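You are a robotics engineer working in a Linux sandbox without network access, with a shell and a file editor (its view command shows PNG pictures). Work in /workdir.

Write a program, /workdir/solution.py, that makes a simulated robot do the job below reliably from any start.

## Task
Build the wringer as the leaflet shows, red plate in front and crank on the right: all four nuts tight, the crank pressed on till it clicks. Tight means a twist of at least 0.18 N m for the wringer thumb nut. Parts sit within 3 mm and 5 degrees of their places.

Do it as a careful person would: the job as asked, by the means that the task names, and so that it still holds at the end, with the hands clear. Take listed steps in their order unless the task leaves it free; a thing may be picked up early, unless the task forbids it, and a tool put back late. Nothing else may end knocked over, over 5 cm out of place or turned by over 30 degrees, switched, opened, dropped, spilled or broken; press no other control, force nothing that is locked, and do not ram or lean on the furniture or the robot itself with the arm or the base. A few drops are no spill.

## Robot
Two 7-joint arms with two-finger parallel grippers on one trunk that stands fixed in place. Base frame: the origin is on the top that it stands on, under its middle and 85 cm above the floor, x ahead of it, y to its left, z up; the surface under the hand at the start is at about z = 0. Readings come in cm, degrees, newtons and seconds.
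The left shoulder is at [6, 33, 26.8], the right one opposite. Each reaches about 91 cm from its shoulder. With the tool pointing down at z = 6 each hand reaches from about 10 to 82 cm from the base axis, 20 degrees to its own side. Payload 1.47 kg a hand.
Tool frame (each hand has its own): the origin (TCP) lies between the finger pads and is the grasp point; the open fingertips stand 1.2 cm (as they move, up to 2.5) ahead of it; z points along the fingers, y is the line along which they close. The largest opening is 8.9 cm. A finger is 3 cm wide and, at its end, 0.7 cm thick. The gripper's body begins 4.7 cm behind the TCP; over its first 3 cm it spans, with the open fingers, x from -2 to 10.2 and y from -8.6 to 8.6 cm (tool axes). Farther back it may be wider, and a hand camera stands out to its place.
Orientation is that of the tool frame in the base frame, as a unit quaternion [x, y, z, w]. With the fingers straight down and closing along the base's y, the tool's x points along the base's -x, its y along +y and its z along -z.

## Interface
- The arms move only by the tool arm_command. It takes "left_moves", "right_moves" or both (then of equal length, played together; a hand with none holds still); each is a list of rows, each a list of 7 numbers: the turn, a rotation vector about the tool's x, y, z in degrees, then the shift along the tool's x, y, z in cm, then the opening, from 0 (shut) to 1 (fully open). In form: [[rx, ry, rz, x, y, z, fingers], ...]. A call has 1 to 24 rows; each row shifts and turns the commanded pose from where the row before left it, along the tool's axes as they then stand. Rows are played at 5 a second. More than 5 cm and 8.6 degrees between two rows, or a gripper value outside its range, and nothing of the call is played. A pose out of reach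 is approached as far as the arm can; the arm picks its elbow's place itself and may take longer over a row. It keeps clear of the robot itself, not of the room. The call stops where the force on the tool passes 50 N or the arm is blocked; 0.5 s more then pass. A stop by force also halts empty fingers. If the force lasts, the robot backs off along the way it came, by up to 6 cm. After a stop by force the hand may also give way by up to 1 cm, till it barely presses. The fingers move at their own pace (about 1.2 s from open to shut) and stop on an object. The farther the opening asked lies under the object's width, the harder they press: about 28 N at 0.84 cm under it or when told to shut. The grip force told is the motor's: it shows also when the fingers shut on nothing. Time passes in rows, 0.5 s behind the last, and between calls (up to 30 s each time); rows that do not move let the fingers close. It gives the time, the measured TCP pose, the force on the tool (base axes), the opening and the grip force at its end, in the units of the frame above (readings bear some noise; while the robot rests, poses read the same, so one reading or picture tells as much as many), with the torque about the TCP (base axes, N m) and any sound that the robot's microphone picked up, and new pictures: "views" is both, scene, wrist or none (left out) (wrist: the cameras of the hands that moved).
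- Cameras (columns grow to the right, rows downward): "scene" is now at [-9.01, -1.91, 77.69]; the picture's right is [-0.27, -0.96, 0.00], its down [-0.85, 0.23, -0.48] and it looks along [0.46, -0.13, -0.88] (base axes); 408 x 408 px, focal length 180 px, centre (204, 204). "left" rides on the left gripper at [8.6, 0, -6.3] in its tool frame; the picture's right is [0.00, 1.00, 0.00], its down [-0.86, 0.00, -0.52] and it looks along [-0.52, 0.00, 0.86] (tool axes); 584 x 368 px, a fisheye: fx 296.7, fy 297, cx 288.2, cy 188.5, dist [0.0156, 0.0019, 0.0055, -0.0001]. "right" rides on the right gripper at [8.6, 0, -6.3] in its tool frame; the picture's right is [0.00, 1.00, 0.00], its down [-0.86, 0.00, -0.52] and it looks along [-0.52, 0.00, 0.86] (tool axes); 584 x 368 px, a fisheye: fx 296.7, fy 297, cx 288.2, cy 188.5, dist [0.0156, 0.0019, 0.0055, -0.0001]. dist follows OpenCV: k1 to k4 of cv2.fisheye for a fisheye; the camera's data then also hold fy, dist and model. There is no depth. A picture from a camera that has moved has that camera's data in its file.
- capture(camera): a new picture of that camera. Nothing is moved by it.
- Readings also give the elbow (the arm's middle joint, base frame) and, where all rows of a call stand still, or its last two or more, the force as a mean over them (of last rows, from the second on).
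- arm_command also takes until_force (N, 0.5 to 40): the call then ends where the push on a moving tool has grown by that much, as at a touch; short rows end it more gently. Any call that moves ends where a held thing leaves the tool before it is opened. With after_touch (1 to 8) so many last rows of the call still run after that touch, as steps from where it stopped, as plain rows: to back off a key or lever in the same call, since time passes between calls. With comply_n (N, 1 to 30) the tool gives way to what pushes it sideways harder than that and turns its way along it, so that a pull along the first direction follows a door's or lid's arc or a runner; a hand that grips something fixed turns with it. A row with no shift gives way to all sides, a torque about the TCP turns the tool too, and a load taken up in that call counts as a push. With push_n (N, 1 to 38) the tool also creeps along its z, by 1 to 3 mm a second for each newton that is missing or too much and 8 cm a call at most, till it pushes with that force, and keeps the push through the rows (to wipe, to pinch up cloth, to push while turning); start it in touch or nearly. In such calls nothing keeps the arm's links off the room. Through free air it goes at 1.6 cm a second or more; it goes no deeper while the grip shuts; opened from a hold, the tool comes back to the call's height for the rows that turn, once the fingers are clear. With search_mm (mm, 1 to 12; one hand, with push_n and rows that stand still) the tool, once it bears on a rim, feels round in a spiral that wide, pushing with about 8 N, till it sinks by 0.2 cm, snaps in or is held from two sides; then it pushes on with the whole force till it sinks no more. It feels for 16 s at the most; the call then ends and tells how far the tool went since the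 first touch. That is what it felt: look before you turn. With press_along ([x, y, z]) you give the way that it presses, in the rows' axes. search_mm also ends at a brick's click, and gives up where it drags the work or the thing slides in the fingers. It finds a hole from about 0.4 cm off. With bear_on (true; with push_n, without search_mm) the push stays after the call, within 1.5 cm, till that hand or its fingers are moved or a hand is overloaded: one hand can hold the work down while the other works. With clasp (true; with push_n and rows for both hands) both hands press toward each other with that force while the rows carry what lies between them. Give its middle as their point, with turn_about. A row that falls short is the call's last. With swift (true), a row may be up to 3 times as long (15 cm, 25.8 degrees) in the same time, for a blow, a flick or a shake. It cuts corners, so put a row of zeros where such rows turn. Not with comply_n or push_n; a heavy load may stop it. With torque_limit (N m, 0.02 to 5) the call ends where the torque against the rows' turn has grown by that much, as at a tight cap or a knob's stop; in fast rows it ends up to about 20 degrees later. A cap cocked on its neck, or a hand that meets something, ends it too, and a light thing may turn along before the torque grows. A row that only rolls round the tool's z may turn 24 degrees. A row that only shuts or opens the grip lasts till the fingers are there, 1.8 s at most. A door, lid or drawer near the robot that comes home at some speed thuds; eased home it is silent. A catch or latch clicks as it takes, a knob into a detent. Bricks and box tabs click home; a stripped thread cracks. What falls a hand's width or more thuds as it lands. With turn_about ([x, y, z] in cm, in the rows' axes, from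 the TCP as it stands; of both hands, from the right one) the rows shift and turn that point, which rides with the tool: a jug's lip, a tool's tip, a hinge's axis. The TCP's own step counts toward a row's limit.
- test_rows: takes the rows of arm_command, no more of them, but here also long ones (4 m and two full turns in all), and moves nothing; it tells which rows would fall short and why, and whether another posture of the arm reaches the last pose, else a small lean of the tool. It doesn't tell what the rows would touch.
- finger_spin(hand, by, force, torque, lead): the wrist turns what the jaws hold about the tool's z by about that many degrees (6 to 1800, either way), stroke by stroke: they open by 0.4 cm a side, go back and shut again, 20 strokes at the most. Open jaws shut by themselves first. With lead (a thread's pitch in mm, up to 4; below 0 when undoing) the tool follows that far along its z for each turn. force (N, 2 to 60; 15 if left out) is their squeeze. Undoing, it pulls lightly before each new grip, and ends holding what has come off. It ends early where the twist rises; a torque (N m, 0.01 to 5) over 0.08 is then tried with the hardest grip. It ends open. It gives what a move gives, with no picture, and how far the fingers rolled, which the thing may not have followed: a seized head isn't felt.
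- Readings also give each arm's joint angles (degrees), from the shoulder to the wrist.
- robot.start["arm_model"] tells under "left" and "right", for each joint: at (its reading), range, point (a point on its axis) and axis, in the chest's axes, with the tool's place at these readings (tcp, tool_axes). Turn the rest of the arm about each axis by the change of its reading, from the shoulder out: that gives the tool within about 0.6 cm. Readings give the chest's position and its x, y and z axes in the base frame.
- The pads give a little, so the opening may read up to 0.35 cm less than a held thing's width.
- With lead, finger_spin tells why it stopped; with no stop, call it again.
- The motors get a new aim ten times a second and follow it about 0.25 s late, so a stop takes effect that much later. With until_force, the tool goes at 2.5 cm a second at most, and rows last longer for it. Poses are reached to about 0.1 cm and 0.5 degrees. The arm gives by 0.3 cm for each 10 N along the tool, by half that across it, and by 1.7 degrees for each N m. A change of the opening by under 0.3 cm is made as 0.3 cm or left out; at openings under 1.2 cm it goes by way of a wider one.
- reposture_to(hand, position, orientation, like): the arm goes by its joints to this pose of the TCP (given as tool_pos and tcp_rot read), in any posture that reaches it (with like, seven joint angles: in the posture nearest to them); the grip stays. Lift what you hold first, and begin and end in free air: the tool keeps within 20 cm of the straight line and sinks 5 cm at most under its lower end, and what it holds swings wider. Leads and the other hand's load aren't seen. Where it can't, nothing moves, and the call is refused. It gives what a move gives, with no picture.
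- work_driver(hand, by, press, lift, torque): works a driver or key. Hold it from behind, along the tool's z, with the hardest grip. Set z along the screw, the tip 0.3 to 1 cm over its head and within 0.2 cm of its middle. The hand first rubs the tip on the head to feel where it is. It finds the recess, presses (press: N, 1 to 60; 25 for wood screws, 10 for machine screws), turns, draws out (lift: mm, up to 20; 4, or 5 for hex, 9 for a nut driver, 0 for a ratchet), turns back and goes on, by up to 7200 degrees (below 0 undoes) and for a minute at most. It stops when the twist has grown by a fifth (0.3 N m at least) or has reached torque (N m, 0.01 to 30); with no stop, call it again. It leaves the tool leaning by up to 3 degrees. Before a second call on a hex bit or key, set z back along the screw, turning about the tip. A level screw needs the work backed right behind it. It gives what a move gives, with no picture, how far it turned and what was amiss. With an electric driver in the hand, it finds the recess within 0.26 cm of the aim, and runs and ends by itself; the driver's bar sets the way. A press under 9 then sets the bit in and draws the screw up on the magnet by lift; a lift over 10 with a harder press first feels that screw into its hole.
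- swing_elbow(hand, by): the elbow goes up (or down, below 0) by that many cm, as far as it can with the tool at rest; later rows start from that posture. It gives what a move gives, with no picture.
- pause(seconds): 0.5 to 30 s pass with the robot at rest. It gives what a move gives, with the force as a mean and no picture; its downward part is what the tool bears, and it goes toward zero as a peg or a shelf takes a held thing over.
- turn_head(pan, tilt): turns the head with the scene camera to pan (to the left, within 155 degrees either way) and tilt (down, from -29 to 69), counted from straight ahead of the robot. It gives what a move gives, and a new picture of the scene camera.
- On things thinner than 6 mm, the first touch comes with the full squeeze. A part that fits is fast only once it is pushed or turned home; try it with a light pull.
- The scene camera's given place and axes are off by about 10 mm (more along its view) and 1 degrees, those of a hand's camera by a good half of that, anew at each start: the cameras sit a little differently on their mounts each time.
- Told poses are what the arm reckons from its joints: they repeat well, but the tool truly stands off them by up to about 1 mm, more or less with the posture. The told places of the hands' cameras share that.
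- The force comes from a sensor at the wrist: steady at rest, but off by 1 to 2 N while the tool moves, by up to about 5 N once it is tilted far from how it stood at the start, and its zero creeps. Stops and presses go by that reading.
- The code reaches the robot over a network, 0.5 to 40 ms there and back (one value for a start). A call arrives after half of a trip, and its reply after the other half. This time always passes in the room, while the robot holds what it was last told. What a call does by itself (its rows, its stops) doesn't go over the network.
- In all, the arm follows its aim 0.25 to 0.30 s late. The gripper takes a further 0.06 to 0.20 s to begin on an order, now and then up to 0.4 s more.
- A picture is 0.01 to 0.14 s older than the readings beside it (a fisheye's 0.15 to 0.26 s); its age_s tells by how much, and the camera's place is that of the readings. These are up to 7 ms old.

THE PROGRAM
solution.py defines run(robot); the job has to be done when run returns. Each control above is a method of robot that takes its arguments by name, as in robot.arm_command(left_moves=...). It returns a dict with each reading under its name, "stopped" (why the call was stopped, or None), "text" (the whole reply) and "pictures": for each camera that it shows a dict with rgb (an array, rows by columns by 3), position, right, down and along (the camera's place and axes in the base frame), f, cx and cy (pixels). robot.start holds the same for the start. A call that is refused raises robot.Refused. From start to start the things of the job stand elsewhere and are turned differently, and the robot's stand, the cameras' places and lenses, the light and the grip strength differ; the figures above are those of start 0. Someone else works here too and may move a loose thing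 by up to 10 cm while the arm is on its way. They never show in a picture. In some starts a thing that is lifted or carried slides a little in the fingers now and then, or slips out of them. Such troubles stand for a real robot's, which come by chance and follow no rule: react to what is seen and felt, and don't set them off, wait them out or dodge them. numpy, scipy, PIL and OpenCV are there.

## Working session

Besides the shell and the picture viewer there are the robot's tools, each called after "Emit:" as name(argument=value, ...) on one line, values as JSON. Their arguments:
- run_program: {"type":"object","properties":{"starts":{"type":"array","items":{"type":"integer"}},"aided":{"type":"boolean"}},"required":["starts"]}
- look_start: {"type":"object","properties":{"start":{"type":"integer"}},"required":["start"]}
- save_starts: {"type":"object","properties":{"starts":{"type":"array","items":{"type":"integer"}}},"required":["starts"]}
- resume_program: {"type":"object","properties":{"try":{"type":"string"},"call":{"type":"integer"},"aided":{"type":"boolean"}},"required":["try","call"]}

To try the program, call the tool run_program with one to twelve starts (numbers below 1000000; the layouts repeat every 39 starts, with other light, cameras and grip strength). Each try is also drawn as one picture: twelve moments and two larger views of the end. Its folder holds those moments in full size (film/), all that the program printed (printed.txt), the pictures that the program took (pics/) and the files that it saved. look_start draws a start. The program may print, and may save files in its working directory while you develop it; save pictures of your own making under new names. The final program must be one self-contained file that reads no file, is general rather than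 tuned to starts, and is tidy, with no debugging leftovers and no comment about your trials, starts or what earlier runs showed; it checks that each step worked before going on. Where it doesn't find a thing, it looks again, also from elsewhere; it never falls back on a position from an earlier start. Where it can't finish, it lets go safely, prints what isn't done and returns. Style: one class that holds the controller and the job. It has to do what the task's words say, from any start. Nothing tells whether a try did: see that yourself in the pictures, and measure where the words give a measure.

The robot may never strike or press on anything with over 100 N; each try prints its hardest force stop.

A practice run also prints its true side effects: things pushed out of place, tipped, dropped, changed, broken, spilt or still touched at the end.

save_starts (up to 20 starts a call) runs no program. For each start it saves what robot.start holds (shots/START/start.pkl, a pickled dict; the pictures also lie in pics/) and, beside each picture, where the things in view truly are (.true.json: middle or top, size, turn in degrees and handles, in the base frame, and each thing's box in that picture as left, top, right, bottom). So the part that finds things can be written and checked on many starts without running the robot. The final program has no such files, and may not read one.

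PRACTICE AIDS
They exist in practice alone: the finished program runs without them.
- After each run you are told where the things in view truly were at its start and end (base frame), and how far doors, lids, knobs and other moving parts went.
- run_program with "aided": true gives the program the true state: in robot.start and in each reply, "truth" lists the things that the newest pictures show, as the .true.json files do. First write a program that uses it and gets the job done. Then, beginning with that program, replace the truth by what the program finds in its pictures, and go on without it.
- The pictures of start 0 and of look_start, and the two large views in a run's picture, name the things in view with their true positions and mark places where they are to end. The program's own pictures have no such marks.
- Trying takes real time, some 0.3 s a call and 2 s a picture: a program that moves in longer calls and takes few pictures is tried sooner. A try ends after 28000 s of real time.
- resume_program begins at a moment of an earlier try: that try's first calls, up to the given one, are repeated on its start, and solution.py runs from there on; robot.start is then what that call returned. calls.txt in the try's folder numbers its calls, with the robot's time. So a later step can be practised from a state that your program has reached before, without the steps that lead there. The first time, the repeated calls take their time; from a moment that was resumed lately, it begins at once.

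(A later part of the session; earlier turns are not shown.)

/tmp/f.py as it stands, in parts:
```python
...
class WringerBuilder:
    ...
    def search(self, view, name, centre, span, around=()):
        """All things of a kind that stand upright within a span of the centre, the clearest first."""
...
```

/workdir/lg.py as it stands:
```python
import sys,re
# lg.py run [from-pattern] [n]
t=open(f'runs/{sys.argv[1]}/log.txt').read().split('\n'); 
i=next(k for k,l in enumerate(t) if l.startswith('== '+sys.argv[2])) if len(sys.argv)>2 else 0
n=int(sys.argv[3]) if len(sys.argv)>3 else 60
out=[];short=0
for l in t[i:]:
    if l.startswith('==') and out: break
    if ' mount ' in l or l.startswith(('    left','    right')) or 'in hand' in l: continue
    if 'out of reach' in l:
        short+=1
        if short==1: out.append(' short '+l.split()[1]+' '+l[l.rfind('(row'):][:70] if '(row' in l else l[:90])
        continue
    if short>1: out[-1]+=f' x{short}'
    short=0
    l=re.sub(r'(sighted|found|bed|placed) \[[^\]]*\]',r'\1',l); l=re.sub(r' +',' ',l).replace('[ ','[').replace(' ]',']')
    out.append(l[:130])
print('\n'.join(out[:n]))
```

```bash
cd /workdir; for a in "76 6 cream" "81 3 black" "83 6 cream" "80 8 plate"; do set -- $a; echo "##### $1"; python lg.py 024_start$1 "$2 $3" 26 | grep -v "pressing\|found e" | cut -c1-125; done
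```

```text
##### 76
== 6 cream roller [0. 0. 9.37] call 288 t 695.3 real 1266
 [288|v56] grip right True 3.78 0 [36.42 -39.16 3.64] 180.89 180.0 0.1 
 [295|v57] gripped right 3.79 [0.01 -0.06 0.04] [0.5 0.4 0.9]
dropped cream roller 12 17 [38.5 -23.23 22.69] call 299
Trying again: test drop.
 [320|v65] sighted e0.83 h0.00 t0.80 s0.98 327.28 [54.01 -22. 1.93] 0.0
 [320|v65] grip right False 0 0 [54.15 -22.08 6.69] 330.37 152.0 0.1 [-5.06 8.63 0.01]
 [330|v66] dragged [-5.09 8.54 -0.05] [0.3 0.5 0.2]
 [351|v72] sighted e0.82 h0.00 t0.81 s0.98 359.75 [53.62 -21.93 1.91] 0.0
 [351|v72] grip right False 0 0 [53.77 -21.85 6.67] 30.37 152.0 0.3 [-5.06 8.63 0.01]
 [361|v73] dragged [-5.04 8.52 -0.19] [0. -0.1 -0.1]
 [383|v79] sighted e0.82 h0.00 t0.81 s0.98 370.34 [53.6 -21.87 1.95] 0.0
 [383|v79] grip right False 0 0 [54.59 -22.43 6.48] 330.37 172.0 0.1 [-5.06 8.63 0.01]
 [393|v80] dragged [-5.17 8.58 -0.2] [-0.1 -0.6 0.2]
 [414|v86] sighted e0.77 h0.00 t0.81 s0.98 345.63 [53.61 -21.82 1.96] 0.0
 [414|v86] grip right False 0 0 [53.76 -21.91 6.73] 330.37 152.0 0.3 [-5.06 8.63 0.01]
 [424|v87] dragged [-5.21 8.55 -0.07] [0.2 -0.3 -0.2]
##### 81
== 3 black roller [0. 0. 5.45] call 161 t 377.9 real 811
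 [161|v34] grip left True 3.78 0 [37.96 7.78 3.61] 179.82 168.0 0.6 
 [174|v35] gripped left 3.81 [0.05 0.01 0.03] [0. 2.1 -0.3]
 [text] 177 heard: thud
dropped black roller 14 18 [40.38 -6.56 22.85] call 178
Trying again: test drop.
 [200|v43] sighted e0.84 h0.00 t0.98 s0.99 337.11 [53.65 -10.07 1.89] 0.0
 [200|v43] grip left False 0 0 [53.8 -10. 6.66] 27.6 152.0 0.3 [-5.32 -2.78 -0.01]
 [209|v44] dragged [-5.36 -2.75 -0.16] [0. -0.2 0.]
 [232|v50] sighted e0.84 h0.00 t0.99 s0.99 300.43 [53.15 -10.04 1.87] 0.0
 [232|v50] grip left False 0 0 [54.16 -9.51 6.41] 27.6 172.0 0.3 [-5.32 -2.78 -0.01]
 [241|v51] dragged [-1.13 -0.64 -0.06] [-0.8 -0.6 1.7]
 [251|v54] sighted e0.80 h0.00 t0.99 s0.99 316.53 [52.14 -10.01 1.87] 0.0
 [251|v54] grip left True 3.78 0 [51.65 -11.48 2.92] 87.16 158.0 -0.15 
Trying again: the fingers did not get down to the black roller.
 [271|v59] sighted e0.83 h0.00 t1.00 s1.00 331.05 [52.17 -10.01 1.84] 0.0
 [271|v59] grip left True 3.78 0 [51.82 -8.49 2.89] 267.11 158.0 -0.15 
Trying again: the fingers did not get down to the black roller.
 [294|v64] sighted e0.82 h0.00 t0.99 s1.00 324.26 [52.17 -10.03 1.88] 0.0
##### 83
== 6 cream roller [0. 0. 9.37] call 244 t 555.3 real 1041
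 [244|v46] grip right True 3.78 0 [37.53 -39.71 3.61] 179.4 168.0 0.6 
 [255|v47] gripped right 3.81 [-0.03 0. -0.03] [-0.2 -0.1 0.8]
dropped cream roller 12 18 [38.69 -24.31 22.97] call 259
Trying again: test drop.
 [280|v55] sighted e0.76 h0.00 t0.84 s1.00 317.56 [53.23 -22.99 2.06] 0.0
 [280|v55] grip right False 0 0 [53.38 -23.07 6.83] 332.03 152.0 0.6 [-3.75 9.27 0.]
 [289|v56] dragged [-0.25 0.48 0.] [-0.1 0.9 2.6]
 [300|v59] sighted e0.81 h0.00 t0.85 s0.99 337.21 [53.26 -22.94 2.03] 0.0
 [300|v59] grip right False 0 0 [54.27 -23.48 6.56] 332.03 172.0 0.3 [-3.75 9.27 0.]
 [309|v60] dragged [-0.18 0.24 0.01] [-0.3 1.6 2.6]
 [320|v63] sighted e0.79 h0.00 t0.85 s0.99 343.9 [53.24 -22.92 2.02] 0.0
 [320|v63] grip right True 3.78 0 [52.8 -21.43 3.07] 270.67 158.0 -0.5 
Trying again: the fingers did not get down to the cream roller.
 [344|v68] sighted e0.77 h0.00 t0.85 s1.00 334.37 [53.26 -22.93 2.] 0.0
 [344|v68] grip right False 0 0 [53.41 -22.84 6.77] 32.03 152.0 0.3 [-3.75 9.27 0.]
 [354|v69] dragged [-0.47 0.97 -0.01] [-0.3 0.9 1.7]
 [366|v72] sighted e0.79 h0.00 t0.85 s0.98 327.34 [53.25 -22.91 2.02] 0.0
##### 80
== 8 plate [0. -11.5 9.9] call 552 t 1306.4 real 2035
 [552|v105] grip right True 7.6 0 [37.7 -52.79 2.34] 179.7 180.0 0.3 
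 [567|v109] sighted e0.93 h0.99 t1.00 s1.00 156.55 [38.47 -54.2 0.8] 0.0
 [567|v109] grip right False 2.0 -8 [38.42 -55.23 3.12] 87.09 172.0 1.0 
 [580|v110] gripped right 2.0 [-0.01 -0.06 0.02] [-0.2 -0.3 0.3]
 [584|v110] above [32.7 4.1 2.1 102.4 4.6 80.2 34.] 1.0 [43.6 -4.6 2.74]
 [589|v110] set down -8 [0.04 -0.01 0.02] [0.2 0.2 0.4] [32.1 23.2 3.4 121.7 5. 41.7 31.5]
 [601|v113] sighted e0.97 h1.00 t0.91 s1.00 200.47 [42.64 -4.67 0.39] 8.07
 [601|v113] grip right False 2.05 -8 [43.69 -4.64 2.81] 179.31 172.0 1.0 
 [608|v113] gripped right 2.0 [-0.05 0.02 -0.05] [0. -0.1 0.8]
 [612|v113] above [33.4 4. 1.5 102.6 4.5 80.1 34.] 1.0 [43.49 -4.56 2.91]
 [615|v113] set down -8 [0.06 -0.04 -0.13] [0.9 0.2 0.2] [32.8 23.1 2.8 121.8 5.2 41.8 31.4]
 [627|v116] sighted e0.96 h1.00 t0.91 s1.00 203.77 [42.57 -4.68 0.44] 7.72
 [627|v116] grip right False 0 0 [41.58 -5.25 3.72] 209.94 172.0 1.0 [3. -0. -0.01]
 [634|v116] dragged [2.98 0.05 0.01] [-2.1 -0.1 4.2]
 [644|v119] sighted e0.96 h0.97 t0.91 s1.00 203.38 [45.54 -4.58 0.41] 6.09
 [644|v119] grip right False 7.55 -1.92 [45.55 -3.65 2.] 269.42 172.0 1.0 
 [655|v119] gripped right 7.6 [-0.02 -0.02 0.01] [0.7 -0.3 0.4]
 [stop] 656 stopped in row 7 (right hand): the held thing left the tool
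Trying again: the plate slipped out of the fingers.
 [668|v123] sighted e0.97 h1.00 t0.91 s1.00 201.7 [45.37 -4.6 0.43] 9.68
 [668|v123] grip right False 7.55 -18.33 [45.38 -4.51 2.31] 262.33 152.0 1.0 
 [679|v123] gripped right 7.6 [0.08 -0.01 0.07] [1.2 0.2 0.1]
```

```bash
cd /workdir; python lg.py 024_start80 "8 plate" 90 | grep  "sighted\|found\|Try\|placed\|seat\|enter" | tail -22 | cut -c1-125; for a in "84 13 bridge" "86 13 bridge" "85 13 bridge"; do set -- $a; echo "##### $1"; python lg.py 024_start$1 "$2 $3" 24 | grep -v "pressing\|found e\|above" | cut -c1-125; done
```

```text
 [567|v109] sighted e0.93 h0.99 t1.00 s1.00 156.55 [38.47 -54.2 0.8] 0.0
 [572|v110] found e0.93 h1.00 t1.00 s1.00 [-0. 0.1 0.]
 [601|v113] sighted e0.97 h1.00 t0.91 s1.00 200.47 [42.64 -4.67 0.39] 8.07
 [627|v116] sighted e0.96 h1.00 t0.91 s1.00 203.77 [42.57 -4.68 0.44] 7.72
 [644|v119] sighted e0.96 h0.97 t0.91 s1.00 203.38 [45.54 -4.58 0.41] 6.09
Trying again: the plate slipped out of the fingers.
 [668|v123] sighted e0.97 h1.00 t0.91 s1.00 201.7 [45.37 -4.6 0.43] 9.68
 [701|v126] sighted e0.96 h1.00 t0.91 s1.00 200.68 [45.44 -4.75 0.39] 7.83
 [719|v129] sighted e0.95 h1.00 t0.91 s1.00 198.0 [48.06 -3.32 0.39] 7.21
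 [747|v132] sighted e0.98 h1.00 t0.91 s1.00 204.03 [45.5 -4.59 0.4] 7.23
 [782|v135] sighted e0.94 h0.96 t0.91 s1.00 194.44 [45.47 -4.74 0.49] 6.46
 [800|v138] sighted e0.94 h0.98 t0.91 s1.00 197.61 [47.76 -2.85 0.47] 8.5
 [833|v141] sighted e0.97 h1.00 t0.92 s1.00 204.73 [45.48 -4.63 0.38] 7.29
 [864|v144] sighted e0.95 h0.98 t0.91 s1.00 198.28 [45.54 -4.66 0.42] 8.09
 [883|v147] sighted e0.94 h0.97 t0.92 s1.00 192.64 [47.84 -2.86 0.42] 7.69
 [901|v150] sighted e0.97 h1.00 t0.92 s1.00 211.93 [47.89 -0.08 0.39] 7.83
 [933|v153] sighted e0.94 h0.97 t0.91 s1.00 199.47 [45.53 -4.52 0.45] 7.61
 [966|v156] sighted e0.96 h1.00 t0.91 s1.00 205.6 [45.51 -4.68 0.4] 6.87
 [985|v159] sighted e0.96 h1.00 t0.92 s1.00 186.84 [47.75 -2.81 0.43] 4.93
 [1019|v162] sighted e0.95 h0.97 t0.91 s1.00 200.45 [45.52 -4.7 0.48] 8.63
Trying again: the plate slipped out of the fingers.
 [1040|v166] sighted e0.94 h0.98 t0.91 s1.00 177.63 [46.4 -3.82 0.44] 0.0
##### 84
== 13 bridge [0. 0. 13.1] call 545 t 1228.9 real 2050
 [545|v90] grip left True 2.8 0 [39.52 15.74 3.11] 180.54 179.95 1.0 
 [556|v91] gripped left 2.81 [0.09 -0.06 0.04] [0.9 -0.1 0.]
 [text] 559 heard: thud
dropped bridge 13 18 [36.72 -2.4 21.25] call 560
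Trying again: test drop.
 [582|v99] sighted e0.73 h0.93 t0.95 s1.00 501.94 [44.34 -6.43 1.99] 0.0
 [582|v99] grip left False 2.75 -8.0 [44.62 -7.44 4.4] 105.15 172.0 1.0 
 [592|v99] gripped left 2.81 [-0.01 -0.01 -0.12] [0. 0.2 0.4]
 [601|v99] set down -8.0 [0.02 -0.06 1.63] [0.4 1.2 -1.7] [55.9 41.7 -3.8 87.4 -2.4 57.7 -33.5]
 [615|v102] sighted e0.69 h0.79 t0.77 s1.00 459.81 [43.03 -12.55 1.94] 0.0
 [615|v102] grip right False 2.75 -8.0 [43. -11.51 4.35] 271.65 172.0 1.0 
 [625|v102] gripped right 2.81 [0.06 -0. 0.02] [-1.1 -0.6 0.3]
 [634|v102] set down -8.0 [-0.01 0.08 1.55] [-0.8 -1.6 0.5] [48.7 17.2 -11.6 128.7 -4.7 39.1 -51.]
 [648|v105] sighted e0.74 h0.95 t0.92 s1.00 501.49 [42.94 -8.36 1.98] 0.0
 [648|v105] grip left False 2.75 -8.0 [42.99 -9.4 4.38] 92.71 172.0 1.0 
 [658|v105] gripped left 2.81 [0.02 0.06 -0.07] [1.2 0. 0.]
 [666|v105] set down -8.0 [-0.03 -0.05 1.8] [0.5 0.6 -2.5] [56.2 41.1 -4.2 88. -2.2 57.4 -33.7]
 [680|v108] sighted e0.70 h0.82 t0.77 s1.00 492.61 [43.03 -12.58 1.94] 0.0
 [680|v108] grip right False 2.75 -28.0 [43.01 -12.09 4.57] 271.58 152.0 1.0 
##### 86
== 13 bridge [0. 0. 13.1] call 1012 t 2572.4 real 3965
 [1012|v171] grip left True 2.8 0 [39.49 15.7 3.16] 180.21 179.77 1.0 
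 [1021|v172] gripped left 2.8 [0.03 -0.03 -0.13] [0.7 -0.2 -0.3]
 [text] 1024 heard: thud
dropped bridge 11 18 [37.98 0.87 21.41] call 1025
Trying again: test drop.
 [1047|v180] sighted e0.74 h0.90 t0.96 s1.00 507.36 [33.95 9.28 2.45] 0.0
 [1047|v180] grip left False 2.75 -8.0 [34.98 9.49 4.86] 191.97 172.0 1.0 
 [1054|v180] gripped left 2.8 [-0.05 -0.03 -0.05] [-1. 0.4 1.4]
 [1063|v180] set down -8.0 [-0.06 -0.01 1.63] [-0.2 0.1 -3.6] [52.2 39.5 -3.3 91.1 -3.7 55.7 -38.4]
 [1075|v183] sighted e0.73 h0.95 t0.90 s1.00 504.71 [45.36 -9.53 2.05] 0.0
 [1075|v183] grip left False 2.75 -8.0 [45.36 -10.58 4.45] 89.98 172.0 1.0 
 [1084|v183] gripped left 2.8 [-0.01 -0.04 0.06] [-1.9 1.3 2.3]
 [1092|v183] set down -8.0 [-0.07 -0.04 1.64] [-0.6 0.4 -2.3] [52.2 39.8 -3.1 90.4 -4. 56.4 -38.1]
 [1104|v186] sighted e0.73 h0.95 t0.90 s1.00 511.07 [45.37 -9.51 2.04] 0.0
 [1104|v186] grip left False 2.75 -8.0 [45.37 -8.46 4.45] 269.91 172.0 1.0 
 [1111|v186] gripped left 2.8 [0.01 0.03 0.09] [-1.2 1.4 1.2]
 [1120|v186] set down -8.0 [-0.05 0.02 1.6] [-0.8 0.8 -2.2] [51.1 39.5 -1.9 90.9 -4.8 55.9 -37.6]
 [1132|v189] sighted e0.74 h0.95 t0.89 s1.00 523.81 [45.37 -9.48 2.02] 0.0
 [1132|v189] grip left False 0 0 [44.8 -8.48 6.66] 119.84 172.0 1.0 [1.49 -2.6 -0.01]
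##### 85
== 13 bridge [0. 0. 13.1] call 1086 t 2872.5 real 4490
 [1086|v207] grip left True 2.8 0 [39.52 10.7 3.1] 180.31 179.98 1.0 
 [1097|v208] gripped left 2.8 [-0.01 -0.01 -0.07] [0.8 0.3 -0.3]
 [text] 1100 heard: thud
dropped bridge 10 17 [38.08 -3.61 21.37] call 1101
Trying again: test drop.
 [1123|v216] sighted e0.24 h0.02 t0.66 s0.89 -199.69 [29.58 3.99 1.69] 65.81
 [1123|v216] sighted e0.16 h0.06 t0.58 s0.97 -238.79 [27.06 1.97 1.98] 3.56
 [1133|v219] sighted e0.76 h0.97 t0.95 s1.00 571.38 [34.99 6.44 2.51] 27.6
 [1133|v219] grip left False 2.92 -8.03 [35.74 6.94 3.89] 209.71 172.0 1.0 
 [1143|v219] gripped left 2.85 [-0.03 -0.02 -0.06] [0.7 0.7 0.6]
 [1150|v219] set down -8.03 [-0.06 -0.07 -0.01] [1. 0.5 -3.7] [57.1 46.2 -2.3 81.1 -4.1 58.6 -37.9]
 [1162|v222] sighted e0.74 h0.86 t0.95 s1.00 532.3 [42.65 -15.93 2.04] 27.26
 [1162|v222] grip left False 2.91 -8.0 [42.63 -16.83 3.42] 84.69 172.0 1.0 
 [1171|v222] gripped left 2.85 [0.02 0.01 -0.04] [-0.2 0. 0.8]
 [1178|v222] set down -8.0 [-0.05 -0.1 -0.1] [1.2 0.2 -3.8] [57.1 46.3 -2.2 81. -4.1 58.7 -38.1]
 [1190|v225] sighted e0.74 h0.89 t0.95 s1.00 540.96 [42.65 -16. 2.09] 27.44
 [1190|v225] grip left False 2.92 -7.96 [42.8 -15.11 3.47] 264.44 172.0 1.0 
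 [1197|v225] gripped left 2.85 [0.01 0.03 -0.02] [0.2 1.7 1.3]
 [1205|v225] set down -7.96 [-0.02 -0.1 0.03] [0.8 0.5 -3.8] [56.4 46.5 -1.3 80.5 -4.7 59.4 -37.5]
```

```bash
cd /workdir; python - <<'E'
import glob,re,numpy as np
n=0;parts=0
for f in sorted(glob.glob('runs/01[89]_*/log.txt')+glob.glob('runs/02*_*/log.txt')):
    L=open(f).read().split('\n'); n+=1; b=None; out=[]
    for i,l in enumerate(L):
        g=re.search(r'\] grip +(\w+) (True|False) \S+ \S+ \[([^\]]*)\]',l)
        if g: b=g.group(2)=='True'; h=g.group(1); p=np.array(g.group(3).split(),float)
        if 'gripped' in l: parts+=1
        if 'slipped out' in l and b is not None:
            q=[x for x in L[i+1:i+3] if x.strip().startswith(h)]
            if q: out.append(f"{l.split()[3]}{'' if b else '(m)'} {p[:2].round().astype(int)}->{np.array(re.search(r'\[([^\]]*)\]',q[0]).group(1).split(),float).round().astype(int)}")
    if out: print(f[5:16],'; '.join(out))
print(n,parts)
E
for a in "87 3 black" "79 2 block" "79 1 block"; do set -- $a; echo "##### $1"; python lg.py 024_start$1 "$2 $3" 100 | grep  "grip \|Try\|dropped\|sighted" | cut -c1-115 | head -24; done
```

```text
020_start11 nut(m) [ 47 -13]->[ 47 -13  11]
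021_start52 block [ 49 -53]->[ 49 -53  19]
021_start53 nut(m) [ 43 -32]->[46 -6 28]
021_start55 plate [ 38 -58]->[ 38 -58   5]; bridge [40 16]->[40 16  6]; nut [25 23]->[25 23  7]; nut [ 25 -55]->[ 25 -55   6]; crank(m) [43 -8]->[43 -8  5]; crank(m) [ 43 -10]->[ 43 -10  21]
021_start60 pan [ 44 -48]->[ 35 -16  24]; spring(m) [ 35 -31]->[46 -8 10]; nut [25 28]->[25 28 22]; nut(m) [ 46 -12]->[ 46 -15   4]; nut [ 25 -55]->[ 25 -54   7]; crank(m) [33 -1]->[32 -1 13]
022_start52 nut [25 28]->[25 28  6]
022_start54 nut [23 23]->[35 18 28]; plate(m) [ 44 -14]->[ 44 -14  17]; plate(m) [ 48 -11]->[ 48 -11   6]
022_start57 pan [ 44 -48]->[ 40 -14  26]
022_start60 block [44 26]->[44 26  8]
023_start64 plate(m) [44 -5]->[44 -5 21]; nut(m) [ 19 -54]->[45 -6 28]
023_start66 pan [ 46 -22]->[ 39 -19  23]
023_start72 pan [ 41 -48]->[ 41 -48  17]; pan [ 40 -49]->[ 40 -36  24]; pan [ 45 -33]->[ 40 -18  24]; block [43 26]->[42 23 24]
024_start77 bridge [51  3]->[51  3  6]
024_start78 pan [ 45 -21]->[ 31 -14  19]; nut [ 23 -60]->[ 23 -60  19]
024_start79 block(m) [46 -9]->[ 46 -16  22]; nut [23 29]->[32 17 27]; nut(m) [29 26]->[ 46 -16   7]
024_start80 pan [ 44 -43]->[ 32 -10   8]; plate(m) [46 -4]->[46 -4  5]; plate(m) [46 -5]->[46 -5 17]
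024_start84 pan [ 44 -48]->[ 29 -14   6]; block [ 43 -58]->[ 44 -58   8]
024_start85 block [43 21]->[44 21  8]; bridge(m) [ 43 -17]->[ 43 -17   7]; bridge(m) [ 42 -15]->[ 42 -15  25]
024_start86 plate [ 37 -57]->[ 37 -57   5]
024_start87 nut [25 28]->[25 28  6]
68 1262
##### 87
 [190|v43] grip left True 3.78 0 [38.02 7.78 3.61] 180.28 168.0 0.6 
dropped black roller 11 18 [38.38 -2.56 22.91] call 207
Trying again: test drop.
 [229|v52] sighted e0.86 h0.00 t1.00 s1.00 336.21 [53.11 -10.1 1.85] 0.0
 [229|v52] grip left False 0 0 [53.28 -10.1 6.62] 359.89 152.0 0.6 [-5.2 -2.99 0.]
 [262|v59] sighted e0.81 h0.00 t1.00 s1.00 328.14 [52.6 -10.08 1.8] 0.0
 [262|v59] grip left False 0 0 [52.75 -9.99 6.57] 29.89 152.0 0.6 [-5.2 -2.99 0.]
 [294|v66] sighted e0.81 h0.00 t1.00 s1.00 320.7 [52.08 -10.04 1.82] 0.0
 [294|v66] grip left True 3.78 0 [51.56 -11.51 2.86] 86.16 158.0 -0.15 
Trying again: the fingers did not get down to the black roller.
 [313|v71] sighted e0.82 h0.00 t1.00 s1.00 326.73 [52.09 -10.04 1.83] 0.0
 [313|v71] grip left True 3.78 0 [51.77 -8.52 2.87] 266.15 158.0 -0.15 
Trying again: the fingers did not get down to the black roller.
 [334|v76] sighted e0.80 h0.00 t1.00 s1.00 326.97 [52.1 -10.05 1.84] 0.0
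 [334|v76] grip left False 0 0 [53.24 -10.05 6.38] 359.89 172.0 1.0 [-5.2 -2.99 0.]
 [367|v83] sighted e0.81 h0.00 t1.00 s1.00 337.35 [51.09 -10.04 1.84] 0.0
 [367|v83] grip left True 3.78 0 [50.56 -11.51 2.88] 86.08 158.0 0.6 
Trying again: the left hand met something on its way.
 [385|v88] sighted e0.82 h0.00 t1.00 s1.00 330.08 [51.11 -10.01 1.84] 0.0
 [385|v88] grip left True 3.78 0 [50.79 -8.49 2.88] 266.21 158.0 0.6 
Trying again: the left hand met something on its way.
 [402|v93] sighted e0.84 h0.00 t1.00 s1.00 342.82 [51.1 -10.03 1.85] 0.0
 [402|v93] grip left False 0 0 [52.09 -9.46 6.39] 29.89 172.0 1.0 [-1.93 -2.29 0.]
 [421|v97] sighted e0.85 h0.00 t1.00 s1.00 346.05 [51.12 -10.05 1.79] 0.0
##### 79
 [350|v67] grip right True 7.6 0 [43.48 -57.73 4.59] 180.05 179.97 1.0 
##### 79
 [97|v26] grip left True 7.6 0 [43.55 25.69 4.59] 179.72 179.99 1.0 
dropped block 13 17 [34.08 3.36 19.75] call 115
Trying again: test drop.
 [137|v35] sighted e0.73 h0.57 t0.94 s0.98 171.86 [28.52 27.06 1.42] 89.92
 [137|v35] grip left False 0 0 [28.38 27.15 5.29] 150.31 152.0 1.0 [0.02 -3. -0.01]
 [153|v38] sighted e0.70 h0.48 t0.97 s0.99 172.32 [28.55 24.12 1.48] 92.48
 [153|v38] grip left False 7.55 -28 [28.3 24.14 2.72] 175.75 152.0 0.1 
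 [183|v41] sighted e0.78 h0.61 t1.00 s1.00 186.95 [45.58 -8.64 1.03] 88.68
 [183|v41] grip left False 7.56 70 [45.59 -9.48 2.] 90.98 172.0 1.0 
Trying again: the block slipped out of the fingers.
 [222|v48] sighted e0.78 h0.60 t1.00 s1.00 176.45 [44.78 0.69 1.06] 88.86
 [222|v48] grip left False 7.55 70 [44.67 -0.15 2.03] 83.09 172.0 0.6 
 [256|v51] sighted e0.96 h1.00 t1.00 s1.00 270.96 [45.82 -20.15 1.96] 0.17
 [256|v51] grip right True 7.6 0 [45.82 -20.16 4.19] 270.61 179.83 1.0 
Trying again: the fingers missed the block.
 [294|v59] sighted e0.94 h1.00 t1.00 s1.00 257.02 [50.21 -15.51 1.92] 0.28
 [294|v59] grip left False 1.97 -8 [49.3 -15.5 3.33] 359.29 172.0 1.0 
 [324|v63] sighted e0.94 h1.00 t1.00 s1.00 269.33 [42.66 -16.55 1.96] 0.1
 [324|v63] grip left True 7.6 0 [42.66 -16.55 4.2] 90.23 179.9 0.3 
```

```bash
cd /workdir && ls && wc -l src/* && cat mk.py final.py
```

```text
ba1.py
base.py
col.py
d_left.npy
d_right.npy
dbg.py
dev.py
e1.py
e2.py
e3.py
e4.py
ed.py
final.py
geo.py
hs
ik.py
lg.py
m1.py
m2.py
meas.py
mk.py
o1.txt
o2.txt
p1.py
p2.py
p3.py
p4.py
p5.py
pics
pv.py
runs
shots
show.py
solution.py
src
src_old1
src_old2
src_old3
src_old4
src_old5
src_old6
st.py
st2.py
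start0
sv.py
t1.py
t10.py
t11.py
t12.py
t13.py
t14.py
t15.py
t16.py
t17.py
t18.py
t19.py
t2.py
t20.py
t21.py
t22.py
t23.py
t24.py
t25.py
t26.py
t27.py
t28.py
t29.py
t3.py
t30.py
t31.py
t32.py
t33.py
t34.py
t35.py
t4.py
t5.py
t6.py
t7.py
t8.py
t9.py
tab.py
v
x1.py
x2.py
x3.py
x4.py
x5.py
x6.py
x7.py
  205 src/a_head.py
   21 src/a_init.py
  262 src/b_vision.py
  210 src/c_search.py
  241 src/d_motion.py
  557 src/e_job.py
 1496 total
# mk.py runfile [state.pkl]
import sys,dev,base64,pickle
s=dev.build()+open('dbg.py').read()+open(sys.argv[1]).read()
if len(sys.argv)>2:
    b=open(sys.argv[2],'rb').read(); s+='\nSTATE=%r\n'%base64.b64encode(b); print('call',pickle.loads(b)['calls'])
open('solution.py','w').write(s)
# writes the tidy self-contained program
import re,sys,dev
s=dev.build()
s=re.sub(r'^ *self\.(say\(.*|trouble\(\))\n','',s,flags=re.M)
def rep(a,b):
    global s
    assert s.count(a)==1,a
    s=s.replace(a,b)
rep('places, miss = self.adjust_mount','places = self.adjust_mount')
rep('return list(unknown[7:].reshape(-1, 3)), np.median(np.abs(misses(unknown)[7 + len(places):]))','return list(unknown[7:].reshape(-1, 3))')
rep('''            if self.bed is None:
                self.survey()
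            for name, place in STEPS[len(self.built):]:''','''            self.survey()
            for name, place in STEPS:''')
s=s.rstrip()+'\n\n\ndef run(robot):\n    WringerBuilder(robot).build()\n'
compile(s,'solution.py','exec'); open(sys.argv[1] if len(sys.argv)>1 else 'solution.py','w').write(s)
print(len(s.split('\n')),'lines; longer than 120:',[i+1 for i,l in enumerate(s.split('\n')) if len(l)>120])
```

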